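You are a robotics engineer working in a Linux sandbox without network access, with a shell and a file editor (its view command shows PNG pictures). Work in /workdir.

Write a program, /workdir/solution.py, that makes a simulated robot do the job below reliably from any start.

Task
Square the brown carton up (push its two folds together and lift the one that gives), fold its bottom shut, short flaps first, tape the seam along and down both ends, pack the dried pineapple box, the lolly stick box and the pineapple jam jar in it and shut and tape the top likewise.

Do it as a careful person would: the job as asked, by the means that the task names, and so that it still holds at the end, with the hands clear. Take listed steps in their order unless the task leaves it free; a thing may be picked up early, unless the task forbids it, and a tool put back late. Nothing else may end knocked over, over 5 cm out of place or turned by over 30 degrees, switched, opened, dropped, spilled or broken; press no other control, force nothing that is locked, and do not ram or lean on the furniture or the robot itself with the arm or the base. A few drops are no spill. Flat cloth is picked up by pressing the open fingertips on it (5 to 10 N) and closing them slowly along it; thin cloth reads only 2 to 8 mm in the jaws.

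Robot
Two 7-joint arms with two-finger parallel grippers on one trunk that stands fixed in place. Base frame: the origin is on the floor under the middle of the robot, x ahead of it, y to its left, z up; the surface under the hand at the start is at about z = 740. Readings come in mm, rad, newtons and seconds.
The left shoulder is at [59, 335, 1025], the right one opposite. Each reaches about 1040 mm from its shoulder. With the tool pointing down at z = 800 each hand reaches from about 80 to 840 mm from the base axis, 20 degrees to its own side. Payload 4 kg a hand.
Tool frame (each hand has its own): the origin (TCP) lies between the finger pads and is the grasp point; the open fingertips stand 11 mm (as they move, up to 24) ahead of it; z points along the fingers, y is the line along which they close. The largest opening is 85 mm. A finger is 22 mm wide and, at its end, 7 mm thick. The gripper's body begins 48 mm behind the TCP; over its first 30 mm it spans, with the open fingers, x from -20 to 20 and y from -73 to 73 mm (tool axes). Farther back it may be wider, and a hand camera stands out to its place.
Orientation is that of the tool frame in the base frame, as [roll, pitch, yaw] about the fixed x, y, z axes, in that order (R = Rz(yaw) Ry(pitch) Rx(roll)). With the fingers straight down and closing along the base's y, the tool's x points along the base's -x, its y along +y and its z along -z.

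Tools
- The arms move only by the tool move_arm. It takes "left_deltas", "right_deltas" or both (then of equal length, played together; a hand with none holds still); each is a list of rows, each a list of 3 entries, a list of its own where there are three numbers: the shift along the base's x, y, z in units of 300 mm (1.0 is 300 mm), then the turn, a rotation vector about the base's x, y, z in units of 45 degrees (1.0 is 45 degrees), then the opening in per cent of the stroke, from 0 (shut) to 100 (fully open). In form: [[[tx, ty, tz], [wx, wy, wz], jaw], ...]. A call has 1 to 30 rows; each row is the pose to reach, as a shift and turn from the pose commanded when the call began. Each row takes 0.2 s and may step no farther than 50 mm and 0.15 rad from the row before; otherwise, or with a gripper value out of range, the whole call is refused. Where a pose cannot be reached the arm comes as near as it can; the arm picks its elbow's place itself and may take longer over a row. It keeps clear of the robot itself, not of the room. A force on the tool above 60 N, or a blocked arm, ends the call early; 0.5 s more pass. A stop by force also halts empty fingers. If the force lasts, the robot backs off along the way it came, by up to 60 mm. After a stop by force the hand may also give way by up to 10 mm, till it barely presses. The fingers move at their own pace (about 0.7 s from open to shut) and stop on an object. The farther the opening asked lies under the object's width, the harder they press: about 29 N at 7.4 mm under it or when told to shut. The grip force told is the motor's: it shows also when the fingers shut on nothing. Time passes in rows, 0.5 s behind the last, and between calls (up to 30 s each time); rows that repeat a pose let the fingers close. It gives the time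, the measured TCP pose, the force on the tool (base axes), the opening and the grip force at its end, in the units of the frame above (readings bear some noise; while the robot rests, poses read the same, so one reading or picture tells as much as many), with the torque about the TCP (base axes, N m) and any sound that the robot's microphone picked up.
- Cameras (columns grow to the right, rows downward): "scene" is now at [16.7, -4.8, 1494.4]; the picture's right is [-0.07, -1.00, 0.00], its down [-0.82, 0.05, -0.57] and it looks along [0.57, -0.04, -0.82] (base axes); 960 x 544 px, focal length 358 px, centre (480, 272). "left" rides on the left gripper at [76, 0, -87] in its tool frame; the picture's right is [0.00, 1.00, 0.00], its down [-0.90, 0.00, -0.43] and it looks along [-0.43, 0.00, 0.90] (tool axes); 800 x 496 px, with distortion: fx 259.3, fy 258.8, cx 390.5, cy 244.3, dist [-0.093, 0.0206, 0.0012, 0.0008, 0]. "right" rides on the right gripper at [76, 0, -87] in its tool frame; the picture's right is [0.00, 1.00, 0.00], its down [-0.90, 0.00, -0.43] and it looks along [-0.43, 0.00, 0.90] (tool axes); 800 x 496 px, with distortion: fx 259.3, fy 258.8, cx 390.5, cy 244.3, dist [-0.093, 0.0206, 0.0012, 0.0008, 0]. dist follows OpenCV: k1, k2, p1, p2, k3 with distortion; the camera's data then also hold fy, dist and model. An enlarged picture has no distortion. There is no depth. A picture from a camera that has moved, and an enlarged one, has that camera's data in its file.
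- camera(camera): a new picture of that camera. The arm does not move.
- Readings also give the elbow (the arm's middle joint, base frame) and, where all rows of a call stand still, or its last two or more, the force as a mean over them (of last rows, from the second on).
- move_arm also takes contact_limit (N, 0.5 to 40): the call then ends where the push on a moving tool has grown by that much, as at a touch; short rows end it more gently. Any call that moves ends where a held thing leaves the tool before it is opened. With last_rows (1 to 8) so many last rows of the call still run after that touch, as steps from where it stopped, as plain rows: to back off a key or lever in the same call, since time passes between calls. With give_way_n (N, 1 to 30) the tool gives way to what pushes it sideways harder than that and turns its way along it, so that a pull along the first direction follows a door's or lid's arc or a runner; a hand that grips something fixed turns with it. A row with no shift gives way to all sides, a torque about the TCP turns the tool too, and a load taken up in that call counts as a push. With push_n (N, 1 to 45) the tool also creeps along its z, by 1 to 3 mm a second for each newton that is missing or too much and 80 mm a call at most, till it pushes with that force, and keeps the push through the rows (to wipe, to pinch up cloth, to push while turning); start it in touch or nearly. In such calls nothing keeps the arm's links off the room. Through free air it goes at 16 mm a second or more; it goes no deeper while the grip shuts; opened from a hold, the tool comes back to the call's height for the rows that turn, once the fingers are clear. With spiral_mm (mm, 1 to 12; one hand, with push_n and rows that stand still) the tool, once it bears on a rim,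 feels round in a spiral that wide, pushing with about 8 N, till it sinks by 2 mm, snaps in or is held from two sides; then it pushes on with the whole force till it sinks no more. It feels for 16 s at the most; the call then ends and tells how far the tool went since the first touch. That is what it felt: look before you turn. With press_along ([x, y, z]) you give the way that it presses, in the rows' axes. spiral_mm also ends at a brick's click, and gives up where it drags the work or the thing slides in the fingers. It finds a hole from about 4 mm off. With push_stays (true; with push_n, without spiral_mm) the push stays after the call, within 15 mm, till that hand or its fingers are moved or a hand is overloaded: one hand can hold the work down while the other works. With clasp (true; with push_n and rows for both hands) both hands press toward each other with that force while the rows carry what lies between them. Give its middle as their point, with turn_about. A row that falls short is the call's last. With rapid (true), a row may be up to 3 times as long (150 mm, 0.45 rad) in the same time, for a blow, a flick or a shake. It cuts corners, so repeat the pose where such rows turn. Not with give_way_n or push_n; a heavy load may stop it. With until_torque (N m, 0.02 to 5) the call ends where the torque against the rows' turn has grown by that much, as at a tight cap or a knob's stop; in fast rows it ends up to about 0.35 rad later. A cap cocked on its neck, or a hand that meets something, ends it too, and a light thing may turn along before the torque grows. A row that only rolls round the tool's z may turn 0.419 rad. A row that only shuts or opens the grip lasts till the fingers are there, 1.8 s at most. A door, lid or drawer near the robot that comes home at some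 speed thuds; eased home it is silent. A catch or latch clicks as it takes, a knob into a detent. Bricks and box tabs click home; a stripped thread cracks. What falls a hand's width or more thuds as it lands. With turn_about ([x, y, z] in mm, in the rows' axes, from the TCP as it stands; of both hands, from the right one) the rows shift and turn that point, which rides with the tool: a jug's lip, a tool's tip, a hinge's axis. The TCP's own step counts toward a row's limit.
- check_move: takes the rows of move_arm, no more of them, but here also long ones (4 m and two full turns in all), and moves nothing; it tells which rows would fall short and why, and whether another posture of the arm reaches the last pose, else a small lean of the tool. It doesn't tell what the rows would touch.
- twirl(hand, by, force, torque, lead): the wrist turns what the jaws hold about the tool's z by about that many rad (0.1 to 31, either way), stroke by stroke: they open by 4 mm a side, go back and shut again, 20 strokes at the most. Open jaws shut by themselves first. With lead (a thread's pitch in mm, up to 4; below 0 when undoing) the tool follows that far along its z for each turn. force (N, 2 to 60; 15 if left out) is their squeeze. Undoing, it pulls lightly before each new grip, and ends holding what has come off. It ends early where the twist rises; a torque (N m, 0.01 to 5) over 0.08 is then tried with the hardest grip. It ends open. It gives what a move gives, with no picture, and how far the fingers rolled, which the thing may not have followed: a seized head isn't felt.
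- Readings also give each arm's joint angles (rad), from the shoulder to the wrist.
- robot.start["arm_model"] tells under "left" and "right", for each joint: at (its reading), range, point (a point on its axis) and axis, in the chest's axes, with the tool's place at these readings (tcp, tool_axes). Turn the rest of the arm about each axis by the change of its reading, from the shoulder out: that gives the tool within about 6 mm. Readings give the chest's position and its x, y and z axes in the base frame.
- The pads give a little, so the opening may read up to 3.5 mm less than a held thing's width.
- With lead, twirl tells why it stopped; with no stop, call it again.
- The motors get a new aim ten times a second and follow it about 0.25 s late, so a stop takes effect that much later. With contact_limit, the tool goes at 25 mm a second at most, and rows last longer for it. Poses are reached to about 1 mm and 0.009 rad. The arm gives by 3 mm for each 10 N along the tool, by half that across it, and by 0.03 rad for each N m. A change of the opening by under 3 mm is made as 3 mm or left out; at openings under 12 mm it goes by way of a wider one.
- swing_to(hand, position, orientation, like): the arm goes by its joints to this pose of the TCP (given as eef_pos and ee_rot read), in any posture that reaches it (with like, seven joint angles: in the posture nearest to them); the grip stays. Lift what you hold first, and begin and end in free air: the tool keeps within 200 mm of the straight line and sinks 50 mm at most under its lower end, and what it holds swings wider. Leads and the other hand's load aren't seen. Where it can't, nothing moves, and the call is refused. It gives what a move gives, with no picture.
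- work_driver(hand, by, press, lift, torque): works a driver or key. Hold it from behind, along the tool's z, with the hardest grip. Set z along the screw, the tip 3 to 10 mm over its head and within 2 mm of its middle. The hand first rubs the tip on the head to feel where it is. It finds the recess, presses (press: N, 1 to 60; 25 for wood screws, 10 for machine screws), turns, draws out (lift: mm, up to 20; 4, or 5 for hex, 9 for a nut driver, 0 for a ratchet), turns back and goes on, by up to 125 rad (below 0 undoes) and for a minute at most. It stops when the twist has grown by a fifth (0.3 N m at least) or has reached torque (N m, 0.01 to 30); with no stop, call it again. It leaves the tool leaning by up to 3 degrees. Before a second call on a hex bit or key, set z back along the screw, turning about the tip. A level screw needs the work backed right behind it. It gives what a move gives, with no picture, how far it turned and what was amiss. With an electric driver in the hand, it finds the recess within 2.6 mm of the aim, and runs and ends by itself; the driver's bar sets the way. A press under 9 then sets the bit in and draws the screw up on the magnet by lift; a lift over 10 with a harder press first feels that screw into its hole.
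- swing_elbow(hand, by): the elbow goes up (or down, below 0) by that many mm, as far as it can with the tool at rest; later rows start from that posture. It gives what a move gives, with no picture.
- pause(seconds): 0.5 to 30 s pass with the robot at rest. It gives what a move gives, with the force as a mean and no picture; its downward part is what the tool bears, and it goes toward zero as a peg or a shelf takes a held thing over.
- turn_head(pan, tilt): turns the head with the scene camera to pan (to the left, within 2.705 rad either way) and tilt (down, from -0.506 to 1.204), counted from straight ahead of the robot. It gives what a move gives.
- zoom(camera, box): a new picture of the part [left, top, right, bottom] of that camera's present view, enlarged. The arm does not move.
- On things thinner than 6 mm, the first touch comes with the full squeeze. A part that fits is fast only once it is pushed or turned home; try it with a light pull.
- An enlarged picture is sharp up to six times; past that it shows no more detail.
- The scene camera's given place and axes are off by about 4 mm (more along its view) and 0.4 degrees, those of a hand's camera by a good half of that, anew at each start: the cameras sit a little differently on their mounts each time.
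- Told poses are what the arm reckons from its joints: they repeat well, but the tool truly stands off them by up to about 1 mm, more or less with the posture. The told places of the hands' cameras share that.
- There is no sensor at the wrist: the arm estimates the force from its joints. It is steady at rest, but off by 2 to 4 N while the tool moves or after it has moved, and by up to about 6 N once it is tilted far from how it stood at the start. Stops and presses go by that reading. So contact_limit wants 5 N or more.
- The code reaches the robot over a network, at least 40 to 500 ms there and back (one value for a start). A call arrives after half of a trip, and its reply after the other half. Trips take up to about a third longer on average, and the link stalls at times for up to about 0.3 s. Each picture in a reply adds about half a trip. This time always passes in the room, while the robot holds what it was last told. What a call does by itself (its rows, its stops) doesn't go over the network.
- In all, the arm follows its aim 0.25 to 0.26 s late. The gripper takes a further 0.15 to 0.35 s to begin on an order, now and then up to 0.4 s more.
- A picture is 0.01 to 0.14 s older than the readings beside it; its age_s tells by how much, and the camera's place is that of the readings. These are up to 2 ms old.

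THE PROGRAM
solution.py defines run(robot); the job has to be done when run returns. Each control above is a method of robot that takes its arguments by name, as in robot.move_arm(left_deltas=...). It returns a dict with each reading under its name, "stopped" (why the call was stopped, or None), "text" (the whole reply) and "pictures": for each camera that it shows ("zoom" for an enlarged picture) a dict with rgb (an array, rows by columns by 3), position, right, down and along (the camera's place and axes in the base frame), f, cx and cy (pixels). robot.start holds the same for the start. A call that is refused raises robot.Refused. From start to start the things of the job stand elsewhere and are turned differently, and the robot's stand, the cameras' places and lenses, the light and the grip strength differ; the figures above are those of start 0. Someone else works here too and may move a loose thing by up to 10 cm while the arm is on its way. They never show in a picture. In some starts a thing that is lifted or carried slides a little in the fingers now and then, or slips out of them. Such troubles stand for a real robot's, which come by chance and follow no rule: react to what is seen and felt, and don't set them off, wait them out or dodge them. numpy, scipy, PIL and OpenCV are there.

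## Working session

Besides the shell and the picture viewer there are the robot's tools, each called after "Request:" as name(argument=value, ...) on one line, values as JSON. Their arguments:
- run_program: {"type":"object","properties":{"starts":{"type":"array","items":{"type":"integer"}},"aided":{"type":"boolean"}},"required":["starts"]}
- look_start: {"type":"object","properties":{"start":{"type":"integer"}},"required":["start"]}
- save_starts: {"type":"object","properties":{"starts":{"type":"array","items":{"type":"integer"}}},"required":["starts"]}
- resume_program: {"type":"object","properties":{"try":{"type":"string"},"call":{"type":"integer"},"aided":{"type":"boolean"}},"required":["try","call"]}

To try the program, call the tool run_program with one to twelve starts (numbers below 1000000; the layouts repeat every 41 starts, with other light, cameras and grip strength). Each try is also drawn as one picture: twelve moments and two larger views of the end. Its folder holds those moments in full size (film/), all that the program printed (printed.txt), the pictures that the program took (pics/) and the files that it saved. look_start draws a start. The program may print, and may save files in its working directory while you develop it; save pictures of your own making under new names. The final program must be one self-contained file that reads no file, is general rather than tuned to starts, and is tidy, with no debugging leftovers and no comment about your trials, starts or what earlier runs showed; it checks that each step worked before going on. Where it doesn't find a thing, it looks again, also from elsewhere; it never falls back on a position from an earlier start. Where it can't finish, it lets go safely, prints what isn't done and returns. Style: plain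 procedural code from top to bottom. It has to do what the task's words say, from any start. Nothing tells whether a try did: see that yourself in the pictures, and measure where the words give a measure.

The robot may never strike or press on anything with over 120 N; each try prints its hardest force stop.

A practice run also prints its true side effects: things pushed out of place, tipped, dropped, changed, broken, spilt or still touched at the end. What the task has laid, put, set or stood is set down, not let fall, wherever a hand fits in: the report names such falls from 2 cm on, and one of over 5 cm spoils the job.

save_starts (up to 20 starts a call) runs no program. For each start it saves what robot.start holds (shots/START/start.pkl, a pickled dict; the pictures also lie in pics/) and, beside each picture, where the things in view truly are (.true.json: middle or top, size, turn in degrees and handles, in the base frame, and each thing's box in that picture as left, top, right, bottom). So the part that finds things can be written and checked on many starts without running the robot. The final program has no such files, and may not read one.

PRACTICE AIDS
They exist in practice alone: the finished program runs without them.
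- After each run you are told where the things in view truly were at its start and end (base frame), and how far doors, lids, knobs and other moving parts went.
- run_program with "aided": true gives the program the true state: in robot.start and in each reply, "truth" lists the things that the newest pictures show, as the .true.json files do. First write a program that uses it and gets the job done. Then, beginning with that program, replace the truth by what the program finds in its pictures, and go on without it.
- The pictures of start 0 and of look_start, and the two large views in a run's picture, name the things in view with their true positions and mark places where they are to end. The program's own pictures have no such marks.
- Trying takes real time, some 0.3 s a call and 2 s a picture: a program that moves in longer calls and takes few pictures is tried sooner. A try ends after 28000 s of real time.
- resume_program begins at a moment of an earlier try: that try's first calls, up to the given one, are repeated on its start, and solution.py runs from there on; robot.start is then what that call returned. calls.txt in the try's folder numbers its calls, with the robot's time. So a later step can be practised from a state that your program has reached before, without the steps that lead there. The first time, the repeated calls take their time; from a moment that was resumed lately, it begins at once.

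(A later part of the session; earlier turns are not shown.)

Request:
run_program(starts=[299,301,302,312,321,322,325,328,329,338])

```text
start 299: the program ran to its end; ended at 1567 s after 586 calls; force stops 0; side effects: none; picture: runs/070_start299/film.png
truly, at the start (base frame, mm): brown carton middle [417.0, -217.0, 742.0], turned -80.0 degrees; dried pineapple box middle [549.0, 112.0, 764.0], turned -30.0 degrees; brown carton inside top [376.0, -224.0, 823.0], turned -80.0 degrees; lolly stick box middle [507.0, 38.0, 759.0], turned -30.0 degrees; pineapple jam jar middle [589.0, 182.0, 774.0], turned -30.0 degrees; brown carton back top flap middle [532.0, -359.0, 751.0], turned to 0.0 degrees (shut 90.0, open 0.0); brown carton back wall middle [445.0, -374.0, 751.0], turned to 178.0 degrees (shut 90.0, open 0.0); carton leaflet middle [760.0, -305.0, 873.0], turned -85.0 degrees; brown carton front top flap middle [505.0, -202.0, 742.0], turned to 0.0 degrees (shut 90.0, open 0.0); brown carton left top flap middle [496.0, -173.0, 748.0], turned to 0.0 degrees (shut 90.0, open 0.0); brown carton back bottom flap middle [357.0, -390.0, 751.0], turned to 0.0 degrees (shut 90.0, open 0.0); brown carton left wall middle [412.0, -187.0, 748.0], turned to 2.0 degrees (shut 90.0, open 0.0); teal goods tray middle [546.0, 108.0, 745.0], turned -30.0 degrees; brown carton front bottom flap middle [330.0, -232.0, 742.0], turned to 0.0 degrees (shut 90.0, open 0.0); brown carton left bottom flap middle [329.0, -202.0, 748.0], turned to 0.0 degrees (shut 90.0, open 0.0); red tape gun middle [447.0, -650.0, 769.0], turned -3.0 degrees
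truly, at the end (base frame, mm): brown carton middle [511.0, -232.0, 790.0], turned -90.0 degrees; dried pineapple box middle [428.0, -272.0, 767.0], turned 91.0 degrees; lolly stick box middle [427.0, -272.0, 802.0], turned 91.0 degrees; pineapple jam jar middle [426.0, -175.0, 773.0], turned -140.0 degrees; brown carton right top flap middle [427.0, -305.0, 834.0], turned to 90.0 degrees (shut 90.0, open 0.0); brown carton right wall middle [428.0, -346.0, 790.0], turned to 88.0 degrees (shut 90.0, open 0.0); brown carton back top flap middle [388.0, -236.0, 838.0], turned to 90.3 degrees (shut 90.0, open 0.0); brown carton front top flap middle [470.0, -232.0, 838.0], turned to 90.3 degrees (shut 90.0, open 0.0); brown carton back wall middle [347.0, -236.0, 790.0], turned to 92.0 degrees (shut 90.0, open 0.0); brown carton left top flap middle [431.0, -163.0, 834.0], turned to 90.0 degrees (shut 90.0, open 0.0); red tape gun middle [438.0, -653.0, 769.0], turned 0.0 degrees; brown carton back bottom flap middle [388.0, -236.0, 742.0], turned to 90.0 degrees (shut 90.0, open 0.0); carton leaflet middle [760.0, -305.0, 873.0], turned -85.0 degrees; brown carton left wall middle [430.0, -122.0, 790.0], turned to 88.0 degrees (shut 90.0, open 0.0)
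truly, parts that move: brown carton back top flap turns from 90 (shut) to 0 (open) degrees: 0 at the start, -1 to 90.3 on the way, 90.3 at the end; brown carton back wall turns from 90 (shut) to 0 (open) degrees: 178 at the start, 49.5 to 178 on the way, 92 at the end; brown carton front top flap turns from 90 (shut) to 0 (open) degrees: 0 at the start, -1.2 to 90.4 on the way, 90.3 at the end; brown carton left top flap turns from 90 (shut) to 0 (open) degrees: 0 at the start, 0 to 93.9 on the way, 90 at the end; brown carton back bottom flap turns from 90 (shut) to 0 (open) degrees: 0 at the start, 0 to 90.3 on the way, 90 at the end; brown carton left wall turns from 90 (shut) to 0 (open) degrees: 2 at the start, 2 to 130.5 on the way, 88 at the end; brown carton front bottom flap turns from 90 (shut) to 0 (open) degrees: 0 at the start, 0 to 90.4 on the way, 90 at the end; brown carton left bottom flap turns from 90 (shut) to 0 (open) degrees: 0 at the start, 0 to 94 on the way, 89.7 at the end
While trying to pack the lolly stick box: stopped in row 5 (left hand): the held thing left the tool
While trying to pack the pineapple jam jar: stopped in row 10 (left hand): the held thing left the tool
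While trying to pack the pineapple jam jar: the pineapple jam jar is not in the carton
The pineapple jam jar stays as it has slipped into the carton.
While trying to tape the top to the other end: stopped in row 12 (right hand): the held thing left the tool
The carton is packed and taped.

start 301: the program ran to its end; ended at 1277 s after 551 calls; force stops 1, the hardest at 60 N; side effects: none; picture: runs/070_start301/film.png
truly, at the start (base frame, mm): brown carton middle [439.0, -129.0, 742.0], turned -79.0 degrees; dried pineapple box middle [435.0, 169.0, 764.0], turned -46.0 degrees; brown carton inside top [398.0, -137.0, 823.0], turned -79.0 degrees; lolly stick box middle [374.0, 109.0, 759.0], turned -46.0 degrees; pineapple jam jar middle [492.0, 224.0, 774.0], turned -46.0 degrees; brown carton back wall middle [469.0, -286.0, 751.0], turned to 178.0 degrees (shut 90.0, open 0.0); brown carton back top flap middle [557.0, -269.0, 751.0], turned to 0.0 degrees (shut 90.0, open 0.0); brown carton back bottom flap middle [382.0, -303.0, 751.0], turned to 0.0 degrees (shut 90.0, open 0.0); brown carton front top flap middle [526.0, -112.0, 742.0], turned to 0.0 degrees (shut 90.0, open 0.0); brown carton left wall middle [434.0, -100.0, 748.0], turned to 2.0 degrees (shut 90.0, open 0.0); brown carton left top flap middle [517.0, -84.0, 748.0], turned to 0.0 degrees (shut 90.0, open 0.0); brown carton front bottom flap middle [352.0, -146.0, 742.0], turned to 0.0 degrees (shut 90.0, open 0.0); brown carton left bottom flap middle [350.0, -116.0, 748.0], turned to 0.0 degrees (shut 90.0, open 0.0); red tape gun middle [494.0, -504.0, 769.0], turned 5.0 degrees; teal goods tray middle [431.0, 165.0, 745.0], turned -46.0 degrees; carton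 leaflet middle [814.0, -252.0, 873.0], turned -87.0 degrees
truly, at the end (base frame, mm): brown carton middle [512.0, -199.0, 790.0], turned -90.0 degrees; lolly stick box middle [428.0, -238.0, 802.0], turned 90.0 degrees; pineapple jam jar middle [428.0, -134.0, 777.0], turned 135.0 degrees; brown carton right top flap middle [428.0, -273.0, 834.0], turned to 90.0 degrees (shut 90.0, open 0.0); brown carton right wall middle [429.0, -313.0, 790.0], turned to 88.2 degrees (shut 90.0, open 0.0); red tape gun middle [492.0, -502.0, 769.0], turned 5.0 degrees; brown carton back top flap middle [389.0, -204.0, 838.0], turned to 90.3 degrees (shut 90.0, open 0.0); brown carton front top flap middle [471.0, -199.0, 838.0], turned to 90.3 degrees (shut 90.0, open 0.0); brown carton back wall middle [348.0, -203.0, 790.0], turned to 91.8 degrees (shut 90.0, open 0.0); brown carton left top flap middle [431.0, -130.0, 834.0], turned to 90.0 degrees (shut 90.0, open 0.0)
truly, parts that move: brown carton back wall turns from 90 (shut) to 0 (open) degrees: 178 at the start, 50.4 to 178 on the way, 91.8 at the end; brown carton back top flap turns from 90 (shut) to 0 (open) degrees: 0 at the start, -1.6 to 90.3 on the way, 90.3 at the end; brown carton back bottom flap turns from 90 (shut) to 0 (open) degrees: 0 at the start, 0 to 90.3 on the way, 90 at the end; brown carton front top flap turns from 90 (shut) to 0 (open) degrees: 0 at the start, -1.6 to 90.4 on the way, 90.3 at the end; brown carton left wall turns from 90 (shut) to 0 (open) degrees: 2 at the start, 2 to 129.6 on the way, 88.2 at the end; brown carton left top flap turns from 90 (shut) to 0 (open) degrees: 0 at the start, 0 to 94.1 on the way, 90 at the end; brown carton front bottom flap turns from 90 (shut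) to 0 (open) degrees: 0 at the start, 0 to 90.4 on the way, 90 at the end; brown carton left bottom flap turns from 90 (shut) to 0 (open) degrees: 0 at the start, 0 to 94.3 on the way, 89.7 at the end
While trying to tape the bottom to one end: stopped in row 14 (left hand): the force on the tool passed its limit at 60 N (the readings are from after the stop)
While trying to tape the bottom to one end: the hand met something on its way down to the gun
While trying to tape the bottom to one end: the hand met something on its way down to the gun
While trying to tape the bottom to one end: the hand met something on its way down to the gun
The carton is packed and taped.

start 302: the program ran to its end; ended at 1115 s after 445 calls; force stops 0; side effects: none; picture: runs/070_start302/film.png
truly, at the start (base frame, mm): brown carton middle [485.0, -117.0, 742.0], turned -90.0 degrees; dried pineapple box middle [494.0, 172.0, 764.0], turned -99.0 degrees; brown carton inside top [443.0, -117.0, 823.0], turned -90.0 degrees; lolly stick box middle [410.0, 186.0, 759.0], turned -99.0 degrees; pineapple jam jar middle [573.0, 160.0, 774.0], turned -99.0 degrees; brown carton back wall middle [484.0, -277.0, 751.0], turned to 178.0 degrees (shut 90.0, open 0.0); teal goods tray middle [489.0, 173.0, 745.0], turned -99.0 degrees; brown carton back top flap middle [573.0, -277.0, 751.0], turned to 0.0 degrees (shut 90.0, open 0.0); brown carton back bottom flap middle [396.0, -277.0, 751.0], turned to 0.0 degrees (shut 90.0, open 0.0); brown carton left wall middle [485.0, -87.0, 748.0], turned to 2.0 degrees (shut 90.0, open 0.0); brown carton front top flap middle [573.0, -117.0, 742.0], turned to 0.0 degrees (shut 90.0, open 0.0); brown carton front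 bottom flap middle [396.0, -117.0, 742.0], turned to 0.0 degrees (shut 90.0, open 0.0); brown carton left top flap middle [570.0, -87.0, 748.0], turned to 0.0 degrees (shut 90.0, open 0.0); brown carton left bottom flap middle [400.0, -87.0, 748.0], turned to 0.0 degrees (shut 90.0, open 0.0); red tape gun middle [519.0, -517.0, 769.0], turned -1.0 degrees; carton leaflet middle [868.0, -121.0, 873.0], turned -98.0 degrees
truly, at the end (base frame, mm): brown carton middle [511.0, -199.0, 790.0], turned -90.0 degrees; lolly stick box middle [427.0, -240.0, 802.0], turned 90.0 degrees; pineapple jam jar middle [427.0, -134.0, 777.0], turned 72.0 degrees; brown carton right top flap middle [428.0, -273.0, 834.0], turned to 90.0 degrees (shut 90.0, open 0.0); brown carton right wall middle [429.0, -314.0, 790.0], turned to 87.7 degrees (shut 90.0, open 0.0); red tape gun middle [520.0, -516.0, 769.0], turned -1.0 degrees; brown carton back top flap middle [388.0, -205.0, 838.0], turned to 90.3 degrees (shut 90.0, open 0.0); brown carton front top flap middle [470.0, -199.0, 838.0], turned to 90.3 degrees (shut 90.0, open 0.0); brown carton back wall middle [348.0, -205.0, 790.0], turned to 92.3 degrees (shut 90.0, open 0.0); brown carton left top flap middle [431.0, -131.0, 834.0], turned to 90.0 degrees (shut 90.0, open 0.0)
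truly, parts that move: brown carton back wall turns from 90 (shut) to 0 (open) degrees: 178 at the start, 50 to 178 on the way, 92.3 at the end; brown carton back top flap turns from 90 (shut) to 0 (open) degrees: 0 at the start, -1.1 to 90.3 on the way, 90.3 at the end; brown carton back bottom flap turns from 90 (shut) to 0 (open) degrees: 0 at the start, 0 to 90.3 on the way, 90 at the end; brown carton left wall turns from 90 (shut) to 0 (open) degrees: 2 at the start, 2 to 130 on the way, 87.7 at the end; brown carton front top flap turns from 90 (shut) to 0 (open) degrees: 0 at the start, -1.8 to 90.4 on the way, 90.3 at the end; brown carton front bottom flap turns from 90 (shut) to 0 (open) degrees: 0 at the start, 0 to 90.4 on the way, 90 at the end; brown carton left top flap turns from 90 (shut) to 0 (open) degrees: 0 at the start, 0 to 93.2 on the way, 90 at the end; brown carton left bottom flap turns from 90 (shut) to 0 (open) degrees: 0 at the start, 0 to 94 on the way, 89.7 at the end
The carton is packed and taped.

start 312: the program ran to its end; ended at 1362 s after 558 calls; force stops 0; side effects: none; picture: runs/070_start312/film.png
truly, at the start (base frame, mm): brown carton middle [415.0, -173.0, 742.0], turned -120.0 degrees; dried pineapple box middle [519.0, 184.0, 764.0], turned -144.0 degrees; brown carton inside top [378.0, -152.0, 823.0], turned -120.0 degrees; lolly stick box middle [469.0, 253.0, 759.0], turned -144.0 degrees; pineapple jam jar middle [566.0, 119.0, 774.0], turned -144.0 degrees; brown carton left top flap middle [504.0, -188.0, 748.0], turned to 0.0 degrees (shut 90.0, open 0.0); brown carton front top flap middle [492.0, -217.0, 742.0], turned to 0.0 degrees (shut 90.0, open 0.0); brown carton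 left wall middle [430.0, -146.0, 748.0], turned to 2.0 degrees (shut 90.0, open 0.0); brown carton back top flap middle [413.0, -356.0, 751.0], turned to 0.0 degrees (shut 90.0, open 0.0); teal goods tray middle [516.0, 188.0, 745.0], turned -144.0 degrees; brown carton back wall middle [336.0, -312.0, 751.0], turned to 178.0 degrees (shut 90.0, open 0.0); brown carton left bottom flap middle [356.0, -104.0, 748.0], turned to 0.0 degrees (shut 90.0, open 0.0); carton leaflet middle [769.0, -257.0, 873.0], turned -94.0 degrees; brown carton front bottom flap middle [338.0, -129.0, 742.0], turned to 0.0 degrees (shut 90.0, open 0.0); brown carton back bottom flap middle [259.0, -268.0, 751.0], turned to 0.0 degrees (shut 90.0, open 0.0); red tape gun middle [425.0, -560.0, 769.0], turned -16.0 degrees
truly, at the end (base frame, mm): brown carton middle [512.0, -198.0, 790.0], turned -90.0 degrees; lolly stick box middle [431.0, -241.0, 802.0], turned -90.0 degrees; pineapple jam jar middle [429.0, -135.0, 777.0], turned 25.0 degrees; brown carton right top flap middle [429.0, -272.0, 834.0], turned to 90.0 degrees (shut 90.0, open 0.0); brown carton right wall middle [430.0, -313.0, 790.0], turned to 88.2 degrees (shut 90.0, open 0.0); red tape gun middle [423.0, -557.0, 769.0], turned -15.0 degrees; brown carton back top flap middle [389.0, -203.0, 838.0], turned to 90.3 degrees (shut 90.0, open 0.0); brown carton front top flap middle [471.0, -198.0, 838.0], turned to 90.3 degrees (shut 90.0, open 0.0); brown carton back wall middle [348.0, -203.0, 790.0], turned to 91.8 degrees (shut 90.0, open 0.0); brown carton left top flap middle [431.0, -130.0, 834.0], turned to 90.0 degrees (shut 90.0, open 0.0); teal goods tray middle [516.0, 188.0, 745.0], turned -144.0 degrees
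truly, parts that move: brown carton left top flap turns from 90 (shut) to 0 (open) degrees: 0 at the start, 0 to 94.2 on the way, 90 at the end; brown carton front top flap turns from 90 (shut) to 0 (open) degrees: 0 at the start, -1.3 to 90.4 on the way, 90.3 at the end; brown carton left wall turns from 90 (shut) to 0 (open) degrees: 2 at the start, 2 to 130.1 on the way, 88.2 at the end; brown carton back top flap turns from 90 (shut) to 0 (open) degrees: 0 at the start, -1.4 to 90.3 on the way, 90.3 at the end; brown carton back wall turns from 90 (shut) to 0 (open) degrees: 178 at the start, 49.9 to 178 on the way, 91.8 at the end; brown carton left bottom flap turns from 90 (shut) to 0 (open) degrees: 0 at the start, 0 to 93.8 on the way, 89.7 at the end; brown carton front bottom flap turns from 90 (shut) to 0 (open) degrees: 0 at the start, -1 to 90.4 on the way, 90 at the end; brown carton back bottom flap turns from 90 (shut) to 0 (open) degrees: 0 at the start, -1.4 to 90.3 on the way, 90 at the end
While trying to tape the bottom to the other end: stopped in row 14 (right hand): the held thing left the tool
While trying to tape the bottom to the other end: stopped in row 3 (right hand): the held thing left the tool
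While trying to tape the bottom to the other end: stopped in row 12 (right hand): the held thing left the tool
While trying to pack the pineapple jam jar: stopped in row 3 (left hand): the held thing left the tool
The carton is packed and taped.

start 321: the program ran to its end; ended at 1035 s after 609 calls; force stops 0; side effects: none; picture: runs/070_start321/film.png
truly, at the start (base frame, mm): brown carton middle [469.0, -222.0, 742.0], turned -97.0 degrees; dried pineapple box middle [499.0, 65.0, 764.0], turned -152.0 degrees; brown carton inside top [427.0, -216.0, 823.0], turned -97.0 degrees; lolly stick box middle [460.0, 140.0, 759.0], turned -152.0 degrees; pineapple jam jar middle [536.0, -6.0, 774.0], turned -152.0 degrees; brown carton back top flap middle [536.0, -392.0, 751.0], turned to 0.0 degrees (shut 90.0, open 0.0); brown carton back wall middle [448.0, -380.0, 751.0], turned to 178.0 degrees (shut 90.0, open 0.0); brown carton front top flap middle [557.0, -233.0, 742.0], turned to 0.0 degrees (shut 90.0, open 0.0); brown carton left top flap middle [557.0, -203.0, 748.0], turned to 0.0 degrees (shut 90.0, open 0.0); brown carton back bottom flap middle [360.0, -369.0, 751.0], turned to 0.0 degrees (shut 90.0, open 0.0); red tape gun middle [493.0, -583.0, 769.0], turned 18.0 degrees; brown carton left wall middle [473.0, -192.0, 748.0], turned to 2.0 degrees (shut 90.0, open 0.0); teal goods tray middle [496.0, 69.0, 745.0], turned -152.0 degrees; carton leaflet middle [815.0, -275.0, 873.0], turned -96.0 degrees; brown carton front bottom flap middle [381.0, -210.0, 742.0], turned to 0.0 degrees (shut 90.0, open 0.0); brown carton left bottom flap middle [389.0, -181.0, 748.0], turned to 0.0 degrees (shut 90.0, open 0.0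)
truly, at the end (base frame, mm): brown carton middle [469.0, -222.0, 742.0], turned -97.0 degrees; dried pineapple box middle [499.0, 65.0, 764.0], turned -152.0 degrees; brown carton inside top [427.0, -216.0, 823.0], turned -97.0 degrees; lolly stick box middle [460.0, 140.0, 759.0], turned -152.0 degrees; pineapple jam jar middle [536.0, -6.0, 774.0], turned -152.0 degrees; brown carton back wall middle [448.0, -380.0, 751.0], turned to 178.0 degrees (shut 90.0, open 0.0); brown carton back top flap middle [536.0, -392.0, 751.0], turned to 0.0 degrees (shut 90.0, open 0.0); brown carton back bottom flap middle [360.0, -369.0, 751.0], turned to 0.0 degrees (shut 90.0, open 0.0); red tape gun middle [499.0, -654.0, 769.0], turned 0.0 degrees; brown carton front top flap middle [557.0, -233.0, 742.0], turned to 0.0 degrees (shut 90.0, open 0.0); brown carton front bottom flap middle [381.0, -210.0, 742.0], turned to 0.0 degrees (shut 90.0, open 0.0); brown carton left wall middle [473.0, -192.0, 748.0], turned to 2.0 degrees (shut 90.0, open 0.0); brown carton left top flap middle [557.0, -203.0, 748.0], turned to 0.0 degrees (shut 90.0, open 0.0); brown carton left bottom flap middle [389.0, -181.0, 748.0], turned to 0.0 degrees (shut 90.0, open 0.0)
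truly, parts that move: brown carton back top flap turns from 90 (shut) to 0 (open) degrees: 0 at the start, 0 to 0 on the way, 0 at the end; brown carton back wall turns from 90 (shut) to 0 (open) degrees: 178 at the start, 178 to 178 on the way, 178 at the end; brown carton front top flap turns from 90 (shut) to 0 (open) degrees: 0 at the start, 0 to 0 on the way, 0 at the end; brown carton left top flap turns from 90 (shut) to 0 (open) degrees: 0 at the start, 0 to 0 on the way, 0 at the end; brown carton back bottom flap turns from 90 (shut) to 0 (open) degrees: 0 at the start, 0 to 0 on the way, 0 at the end; brown carton left wall turns from 90 (shut) to 0 (open) degrees: 2 at the start, 2 to 2 on the way, 2 at the end; brown carton front bottom flap turns from 90 (shut) to 0 (open) degrees: 0 at the start, 0 to 0 on the way, 0 at the end; brown carton left bottom flap turns from 90 (shut) to 0 (open) degrees: 0 at the start, 0 to 0 on the way, 0 at the end
While trying to slide the gun aside: the gun does not come to lie at its parking place
While trying to slide the gun aside: the gun does not come to lie at its parking place
While trying to slide the gun aside: the gun does not come to lie at its parking place
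While trying to slide the gun aside: the gun does not come to lie at its parking place
While trying to slide the gun aside: the gun does not come to lie at its parking place
While trying to slide the gun aside: the gun does not come to lie at its parking place
While trying to slide the gun aside: the gun does not come to lie at its parking place
While trying to slide the gun aside: the gun does not come to lie at its parking place
Not done: slide the gun aside; square the carton up; stand it bottom up; fold the bottom shut; tape the bottom to one end; turn the carton end for end; tape the bottom to the other end; lay it on its side; stand it upright; pack the dried pineapple box; pack the lolly stick box; pack the pineapple jam jar; fold the top shut; tape the top to one end; turn the carton end for end; tape the top to the other end; put the gun back

start 322: the program ran to its end; ended at 1141 s after 500 calls; force stops 0; side effects: none; picture: runs/070_start322/film.png
truly, at the start (base frame, mm): brown carton middle [472.0, -58.0, 742.0], turned -123.0 degrees; dried pineapple box middle [449.0, 223.0, 764.0], turned 92.0 degrees; brown carton inside top [436.0, -36.0, 823.0], turned -123.0 degrees; lolly stick box middle [534.0, 227.0, 759.0], turned 92.0 degrees; pineapple jam jar middle [369.0, 220.0, 774.0], turned 92.0 degrees; brown carton left top flap middle [559.0, -79.0, 748.0], turned to 0.0 degrees (shut 90.0, open 0.0); brown carton front top flap middle [546.0, -107.0, 742.0], turned to 0.0 degrees (shut 90.0, open 0.0); brown carton left wall middle [488.0, -33.0, 748.0], turned to 2.0 degrees (shut 90.0, open 0.0); brown carton back top flap middle [459.0, -241.0, 751.0], turned to 0.0 degrees (shut 90.0, open 0.0); brown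 carton left bottom flap middle [417.0, 13.0, 748.0], turned to 0.0 degrees (shut 90.0, open 0.0); brown carton back wall middle [385.0, -193.0, 751.0], turned to 178.0 degrees (shut 90.0, open 0.0); brown carton front bottom flap middle [397.0, -10.0, 742.0], turned to 0.0 degrees (shut 90.0, open 0.0); teal goods tray middle [454.0, 224.0, 745.0], turned 92.0 degrees; brown carton back bottom flap middle [310.0, -145.0, 751.0], turned to 0.0 degrees (shut 90.0, open 0.0); carton leaflet middle [814.0, -218.0, 873.0], turned -101.0 degrees
truly, at the end (base frame, mm): brown carton middle [512.0, -200.0, 790.0], turned -90.0 degrees; lolly stick box middle [428.0, -241.0, 802.0], turned -89.0 degrees; pineapple jam jar middle [436.0, -127.0, 777.0], turned -92.0 degrees; brown carton right top flap middle [428.0, -274.0, 834.0], turned to 90.0 degrees (shut 90.0, open 0.0); brown carton right wall middle [429.0, -314.0, 790.0], turned to 87.6 degrees (shut 90.0, open 0.0); red tape gun middle [477.0, -505.0, 769.0], turned -7.0 degrees; brown carton back top flap middle [389.0, -206.0, 838.0], turned to 90.3 degrees (shut 90.0, open 0.0); brown carton front top flap middle [471.0, -200.0, 838.0], turned to 90.3 degrees (shut 90.0, open 0.0); brown carton back wall middle [348.0, -205.0, 790.0], turned to 92.4 degrees (shut 90.0, open 0.0); brown carton left top flap middle [432.0, -131.0, 834.0], turned to 90.0 degrees (shut 90.0, open 0.0); teal goods tray middle [454.0, 224.0, 745.0], turned 92.0 degrees
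truly, parts that move: brown carton left top flap turns from 90 (shut) to 0 (open) degrees: 0 at the start, 0 to 95.2 on the way, 90 at the end; brown carton front top flap turns from 90 (shut) to 0 (open) degrees: 0 at the start, -1.1 to 90.4 on the way, 90.3 at the end; brown carton left wall turns from 90 (shut) to 0 (open) degrees: 2 at the start, 2 to 130.2 on the way, 87.6 at the end; brown carton back top flap turns from 90 (shut) to 0 (open) degrees: 0 at the start, -0.4 to 90.3 on the way, 90.3 at the end; brown carton left bottom flap turns from 90 (shut) to 0 (open) degrees: 0 at the start, 0 to 94.1 on the way, 89.7 at the end; brown carton back wall turns from 90 (shut) to 0 (open) degrees: 178 at the start, 49.8 to 178 on the way, 92.4 at the end; brown carton front bottom flap turns from 90 (shut) to 0 (open) degrees: 0 at the start, 0 to 90.4 on the way, 90 at the end; brown carton back bottom flap turns from 90 (shut) to 0 (open) degrees: 0 at the start, 0 to 90.3 on the way, 90 at the end
While trying to pack the pineapple jam jar: stopped in row 28 (left hand): the held thing left the tool
While trying to pack the pineapple jam jar: the pineapple jam jar is not between the fingers
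While trying to pack the pineapple jam jar: stopped in row 4 (left hand): the held thing left the tool
The pineapple jam jar stays as it has slipped into the carton.
The carton is packed and taped.

start 325: the program ran to its end; ended at 1022 s after 419 calls; force stops 0; side effects: none; picture: runs/070_start325/film.png
truly, at the start (base frame, mm): brown carton middle [451.0, -170.0, 742.0], turned -90.0 degrees; dried pineapple box middle [455.0, 149.0, 764.0], turned 103.0 degrees; brown carton inside top [408.0, -170.0, 823.0], turned -90.0 degrees; lolly stick box middle [538.0, 168.0, 759.0], turned 103.0 degrees; pineapple jam jar middle [377.0, 132.0, 774.0], turned 103.0 degrees; brown carton back wall middle [451.0, -330.0, 751.0], turned to 178.0 degrees (shut 90.0, open 0.0); brown carton back top flap middle [539.0, -330.0, 751.0], turned to 0.0 degrees (shut 90.0, open 0.0); teal goods tray middle [460.0, 150.0, 745.0], turned 103.0 degrees; brown carton left wall middle [451.0, -140.0, 748.0], turned to 2.0 degrees (shut 90.0, open 0.0); brown carton front top flap middle [539.0, -170.0, 742.0], turned to 0.0 degrees (shut 90.0, open 0.0); brown carton left top flap middle [535.0, -140.0, 748.0], turned to 0.0 degrees (shut 90.0, open 0.0); brown carton back bottom flap middle [362.0, -330.0, 751.0], turned to 0.0 degrees (shut 90.0, open 0.0); brown carton front bottom flap middle [362.0, -170.0, 742.0], turned to 0.0 degrees (shut 90.0, open 0.0); brown carton left bottom flap middle [366.0, -140.0, 748.0], turned to 0.0 degrees (shut 90.0, open 0.0); carton leaflet middle [810.0, -250.0, 873.0], turned -90.0 degrees; red tape gun middle [460.0, -590.0, 769.0], turned 10.0 degrees
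truly, at the end (base frame, mm): brown carton middle [512.0, -197.0, 790.0], turned -90.0 degrees; lolly stick box middle [428.0, -240.0, 802.0], turned -89.0 degrees; pineapple jam jar middle [427.0, -133.0, 777.0], turned -59.0 degrees; brown carton right top flap middle [428.0, -272.0, 834.0], turned to 90.0 degrees (shut 90.0, open 0.0); brown carton right wall middle [430.0, -313.0, 790.0], turned to 87.6 degrees (shut 90.0, open 0.0); brown carton back top flap middle [389.0, -204.0, 838.0], turned to 90.3 degrees (shut 90.0, open 0.0); brown carton front top flap middle [471.0, -197.0, 838.0], turned to 90.3 degrees (shut 90.0, open 0.0); red tape gun middle [443.0, -599.0, 769.0], turned 0.0 degrees; brown carton back wall middle [348.0, -204.0, 790.0], turned to 92.4 degrees (shut 90.0, open 0.0); brown carton left top flap middle [431.0, -130.0, 834.0], turned to 90.0 degrees (shut 90.0, open 0.0)
truly, parts that move: brown carton back wall turns from 90 (shut) to 0 (open) degrees: 178 at the start, 49.8 to 178 on the way, 92.4 at the end; brown carton back top flap turns from 90 (shut) to 0 (open) degrees: 0 at the start, -0.9 to 90.3 on the way, 90.3 at the end; brown carton left wall turns from 90 (shut) to 0 (open) degrees: 2 at the start, 2 to 130.2 on the way, 87.6 at the end; brown carton front top flap turns from 90 (shut) to 0 (open) degrees: 0 at the start, -1.4 to 90.4 on the way, 90.3 at the end; brown carton left top flap turns from 90 (shut) to 0 (open) degrees: 0 at the start, 0 to 93.8 on the way, 90 at the end; brown carton back bottom flap turns from 90 (shut) to 0 (open) degrees: 0 at the start, -0.5 to 90.3 on the way, 90 at the end; brown carton front bottom flap turns from 90 (shut) to 0 (open) degrees: 0 at the start, -0.3 to 90.4 on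 the way, 90 at the end; brown carton left bottom flap turns from 90 (shut) to 0 (open) degrees: 0 at the start, 0 to 93.2 on the way, 89.7 at the end
The carton is packed and taped.

start 328: the program ran to its end; ended at 1124 s after 444 calls; force stops 0; side effects: none; picture: runs/070_start328/film.png
truly, at the start (base frame, mm): brown carton middle [475.0, -175.0, 742.0], turned -84.0 degrees; dried pineapple box middle [589.0, 125.0, 764.0], turned -166.0 degrees; brown carton inside top [433.0, -179.0, 823.0], turned -84.0 degrees; lolly stick box middle [569.0, 207.0, 759.0], turned -166.0 degrees; pineapple jam jar middle [608.0, 47.0, 774.0], turned -166.0 degrees; teal goods tray middle [588.0, 130.0, 745.0], turned -166.0 degrees; brown carton left bottom flap middle [388.0, -154.0, 748.0], turned to 0.0 degrees (shut 90.0, open 0.0); brown carton front bottom flap middle [387.0, -184.0, 742.0], turned to 0.0 degrees (shut 90.0, open 0.0); brown carton left wall middle [472.0, -145.0, 748.0], turned to 2.0 degrees (shut 90.0, open 0.0); brown carton back bottom flap middle [404.0, -343.0, 751.0], turned to 0.0 degrees (shut 90.0, open 0.0); brown carton back wall middle [492.0, -334.0, 751.0], turned to 178.0 degrees (shut 90.0, open 0.0); brown carton left top flap middle [557.0, -136.0, 748.0], turned to 0.0 degrees (shut 90.0, open 0.0); brown carton front top flap middle [564.0, -165.0, 742.0], turned to 0.0 degrees (shut 90.0, open 0.0); brown carton back top flap middle [580.0, -324.0, 751.0], turned to 0.0 degrees (shut 90.0, open 0.0)
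truly, at the end (base frame, mm): brown carton middle [512.0, -205.0, 790.0], turned -90.0 degrees; dried pineapple box middle [427.0, -246.0, 767.0], turned -90.0 degrees; lolly stick box middle [427.0, -246.0, 802.0], turned -91.0 degrees; pineapple jam jar middle [426.0, -143.0, 777.0], turned -2.0 degrees; brown carton right top flap middle [428.0, -279.0, 834.0], turned to 90.0 degrees (shut 90.0, open 0.0); brown carton right wall middle [429.0, -319.0, 790.0], turned to 88.1 degrees (shut 90.0, open 0.0); red tape gun middle [453.0, -505.0, 769.0], turned -9.0 degrees; brown carton back top flap middle [389.0, -210.0, 838.0], turned to 90.3 degrees (shut 90.0, open 0.0); brown carton front top flap middle [471.0, -205.0, 838.0], turned to 90.3 degrees (shut 90.0, open 0.0); brown carton back wall middle [348.0, -210.0, 790.0], turned to 91.9 degrees (shut 90.0, open 0.0); brown carton left top flap middle [432.0, -136.0, 834.0], turned to 90.0 degrees (shut 90.0, open 0.0)
truly, parts that move: brown carton left bottom flap turns from 90 (shut) to 0 (open) degrees: 0 at the start, 0 to 93.8 on the way, 89.7 at the end; brown carton front bottom flap turns from 90 (shut) to 0 (open) degrees: 0 at the start, 0 to 90.4 on the way, 90 at the end; brown carton left wall turns from 90 (shut) to 0 (open) degrees: 2 at the start, 2 to 130 on the way, 88.1 at the end; brown carton back bottom flap turns from 90 (shut) to 0 (open) degrees: 0 at the start, 0 to 90.3 on the way, 90 at the end; brown carton back wall turns from 90 (shut) to 0 (open) degrees: 178 at the start, 50 to 178 on the way, 91.9 at the end; brown carton left top flap turns from 90 (shut) to 0 (open) degrees: 0 at the start, 0 to 93.9 on the way, 90 at the end; brown carton front top flap turns from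 90 (shut) to 0 (open) degrees: 0 at the start, -1 to 90.4 on the way, 90.3 at the end; brown carton back top flap turns from 90 (shut) to 0 (open) degrees: 0 at the start, -0.7 to 90.3 on the way, 90.3 at the end
The carton is packed and taped.

start 329: the program ran to its end; ended at 1119 s after 428 calls; force stops 0; side effects: none; picture: runs/070_start329/film.png
truly, at the start (base frame, mm): brown carton middle [496.0, -42.0, 742.0], turned -99.0 degrees; dried pineapple box middle [570.0, 239.0, 764.0], turned 130.0 degrees; brown carton inside top [455.0, -35.0, 823.0], turned -99.0 degrees; lolly stick box middle [635.0, 293.0, 759.0], turned 130.0 degrees; pineapple jam jar middle [508.0, 188.0, 774.0], turned 130.0 degrees; teal goods tray middle [574.0, 242.0, 745.0], turned 130.0 degrees; brown carton back wall middle [472.0, -200.0, 751.0], turned to 178.0 degrees (shut 90.0, open 0.0); brown carton back bottom flap middle [384.0, -186.0, 751.0], turned to 0.0 degrees (shut 90.0, open 0.0); brown carton front bottom flap middle [408.0, -28.0, 742.0], turned to 0.0 degrees (shut 90.0, open 0.0); brown carton left wall middle [501.0, -12.0, 748.0], turned to 2.0 degrees (shut 90.0, open 0.0); brown carton left bottom flap middle [417.0, 1.0, 748.0], turned to 0.0 degrees (shut 90.0, open 0.0); brown carton back top flap middle [560.0, -213.0, 751.0], turned to 0.0 degrees (shut 90.0, open 0.0); brown carton front top flap middle [584.0, -55.0, 742.0], turned to 0.0 degrees (shut 90.0, open 0.0); brown carton left top flap middle [585.0, -25.0, 748.0], turned to 0.0 degrees (shut 90.0, open 0.0); red tape gun middle [469.0, -438.0, 769.0], turned -2.0 degrees; carton leaflet middle [810.0, -150.0, 873.0], turned -90.0 degrees
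truly, at the end (base frame, mm): brown carton middle [511.0, -199.0, 790.0], turned -90.0 degrees; lolly stick box middle [427.0, -244.0, 802.0], turned -90.0 degrees; pineapple jam jar middle [428.0, -137.0, 777.0], turned -52.0 degrees; brown carton right top flap middle [428.0, -273.0, 834.0], turned to 90.0 degrees (shut 90.0, open 0.0); red tape gun middle [471.0, -436.0, 769.0], turned -1.0 degrees; brown carton right wall middle [429.0, -313.0, 790.0], turned to 88.1 degrees (shut 90.0, open 0.0); brown carton back top flap middle [388.0, -204.0, 838.0], turned to 90.3 degrees (shut 90.0, open 0.0); brown carton front top flap middle [471.0, -199.0, 838.0], turned to 90.3 degrees (shut 90.0, open 0.0); brown carton right bottom flap middle [428.0, -273.0, 745.0], turned to 89.7 degrees (shut 90.0, open 0.0); brown carton back wall middle [348.0, -204.0, 790.0], turned to 92.0 degrees (shut 90.0, open 0.0); brown carton left top flap middle [431.0, -130.0, 834.0], turned to 90.0 degrees (shut 90.0, open 0.0); teal goods tray middle [574.0, 242.0, 745.0], turned 130.0 degrees; brown carton back bottom flap middle [388.0, -204.0, 742.0], turned to 90.0 degrees (shut 90.0, open 0.0)
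truly, parts that move: brown carton back wall turns from 90 (shut) to 0 (open) degrees: 178 at the start, 49.5 to 178 on the way, 92 at the end; brown carton back bottom flap turns from 90 (shut) to 0 (open) degrees: 0 at the start, 0 to 90.3 on the way, 90 at the end; brown carton front bottom flap turns from 90 (shut) to 0 (open) degrees: 0 at the start, 0 to 90.4 on the way, 90 at the end; brown carton left wall turns from 90 (shut) to 0 (open) degrees: 2 at the start, 2 to 130.5 on the way, 88.1 at the end; brown carton left bottom flap turns from 90 (shut) to 0 (open) degrees: 0 at the start, 0 to 94.5 on the way, 89.7 at the end; brown carton back top flap turns from 90 (shut) to 0 (open) degrees: 0 at the start, -1.3 to 90.3 on the way, 90.3 at the end; brown carton front top flap turns from 90 (shut) to 0 (open) degrees: 0 at the start, -1.1 to 90.4 on the way, 90.3 at the end; brown carton left top flap turns from 90 (shut) to 0 (open) degrees: 0 at the start, 0 to 94.4 on the way, 90 at the end
The carton is packed and taped.

start 338: the program ran to its end; ended at 1103 s after 453 calls; force stops 0; side effects: none; picture: runs/070_start338/film.png
truly, at the start (base frame, mm): brown carton middle [450.0, -170.0, 742.0], turned -69.0 degrees; dried pineapple box middle [418.0, 131.0, 764.0], turned -46.0 degrees; brown carton inside top [410.0, -185.0, 823.0], turned -69.0 degrees; lolly stick box middle [357.0, 72.0, 759.0], turned -46.0 degrees; pineapple jam jar middle [475.0, 187.0, 774.0], turned -46.0 degrees; teal goods tray middle [414.0, 128.0, 745.0], turned -46.0 degrees; brown carton back bottom flap middle [424.0, -351.0, 751.0], turned to 0.0 degrees (shut 90.0, open 0.0); brown carton back wall middle [507.0, -319.0, 751.0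], turned to 178.0 degrees (shut 90.0, open 0.0); brown carton back top flap middle [590.0, -288.0, 751.0], turned to -0.1 degrees (shut 90.0, open 0.0); brown carton front bottom flap middle [367.0, -202.0, 742.0], turned to -0.0 degrees (shut 90.0, open 0.0); brown carton left bottom flap middle [360.0, -173.0, 748.0], turned to 0.0 degrees (shut 90.0, open 0.0); brown carton left wall middle [439.0, -142.0, 748.0], turned to 2.0 degrees (shut 90.0, open 0.0); brown carton front top flap middle [533.0, -138.0, 742.0], turned to -0.0 degrees (shut 90.0, open 0.0); brown carton left top flap middle [518.0, -112.0, 748.0], turned to 0.0 degrees (shut 90.0, open 0.0); carton leaflet middle [759.0, -313.0, 873.0], turned -89.0 degrees; red tape gun middle [406.0, -589.0, 769.0], turned 10.0 degrees
truly, at the end (base frame, mm): brown carton middle [512.0, -215.0, 790.0], turned -90.0 degrees; lolly stick box middle [426.0, -255.0, 802.0], turned 90.0 degrees; pineapple jam jar middle [426.0, -151.0, 777.0], turned 138.0 degrees; brown carton right top flap middle [428.0, -289.0, 834.0], turned to 90.0 degrees (shut 90.0, open 0.0); brown carton right wall middle [430.0, -330.0, 790.0], turned to 87.7 degrees (shut 90.0, open 0.0); brown carton back top flap middle [389.0, -221.0, 838.0], turned to 90.3 degrees (shut 90.0, open 0.0); brown carton front top flap middle [471.0, -215.0, 838.0], turned to 90.3 degrees (shut 90.0, open 0.0); red tape gun middle [409.0, -589.0, 769.0], turned 11.0 degrees; brown carton back wall middle [348.0, -221.0, 790.0], turned to 92.3 degrees (shut 90.0, open 0.0); brown carton left top flap middle [432.0, -147.0, 834.0], turned to 90.0 degrees (shut 90.0, open 0.0); carton leaflet middle [759.0, -313.0, 873.0], turned -89.0 degrees
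truly, parts that move: brown carton back bottom flap turns from 90 (shut) to 0 (open) degrees: 0 at the start, 0 to 90.3 on the way, 90 at the end; brown carton back wall turns from 90 (shut) to 0 (open) degrees: 178 at the start, 50.7 to 178 on the way, 92.3 at the end; brown carton back top flap turns from 90 (shut) to 0 (open) degrees: -0.1 at the start, -1.7 to 90.3 on the way, 90.3 at the end; brown carton front bottom flap turns from 90 (shut) to 0 (open) degrees: -0 at the start, -0 to 90.3 on the way, 90 at the end; brown carton left bottom flap turns from 90 (shut) to 0 (open) degrees: 0 at the start, 0 to 92.6 on the way, 89.7 at the end; brown carton left wall turns from 90 (shut) to 0 (open) degrees: 2 at the start, 2 to 129.3 on the way, 87.7 at the end; brown carton front top flap turns from 90 (shut) to 0 (open) degrees: -0 at the start, -1.5 to 90.4 on the way, 90.3 at the end; brown carton left top flap turns from 90 (shut) to 0 (open) degrees: 0 at the start, 0 to 93.5 on the way, 90 at the end
While trying to fold the bottom shut: the long flaps are not folded in
While trying to fold the bottom shut: the long flaps are not folded in
Going on, though it looks as if the long flaps are not folded in
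The carton is packed and taped.
```

```bash
cd /workdir; cmp solution.py final_v1.py && echo same; cat runs/070_start321/printed.txt | head -40; wc -l runs/070_start321/calls.txt; ls runs/070_start321/pics | head -50
```

```text
same
While trying to slide the gun aside: the gun does not come to lie at its parking place
While trying to slide the gun aside: the gun does not come to lie at its parking place
While trying to slide the gun aside: the gun does not come to lie at its parking place
While trying to slide the gun aside: the gun does not come to lie at its parking place
While trying to slide the gun aside: the gun does not come to lie at its parking place
While trying to slide the gun aside: the gun does not come to lie at its parking place
While trying to slide the gun aside: the gun does not come to lie at its parking place
While trying to slide the gun aside: the gun does not come to lie at its parking place
Not done: slide the gun aside; square the carton up; stand it bottom up; fold the bottom shut; tape the bottom to one end; turn the carton end for end; tape the bottom to the other end; lay it on its side; stand it upright; pack the dried pineapple box; pack the lolly stick box; pack the pineapple jam jar; fold the top shut; tape the top to one end; turn the carton end for end; tape the top to the other end; put the gun back
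609 runs/070_start321/calls.txt
000_left.json
000_left.png
000_right.json
000_right.png
000_scene.json
000_scene.png
011_scene.json
011_scene.png
012_scene.json
012_scene.png
013_zoom.json
013_zoom.png
014_scene.json
014_scene.png
015_zoom.json
015_zoom.png
016_scene.json
016_scene.png
017_zoom.json
017_zoom.png
018_zoom.json
018_zoom.png
020_right.json
020_right.png
023_right.json
023_right.png
033_zoom.json
033_zoom.png
036_right.json
036_right.png
038_right.json
038_right.png
048_zoom.json
048_zoom.png
051_right.json
051_right.png
053_right.json
053_right.png
063_zoom.json
063_zoom.png
066_right.json
066_right.png
068_right.json
068_right.png
078_zoom.json
078_zoom.png
080_right.json
080_right.png
083_right.json
083_right.png
```

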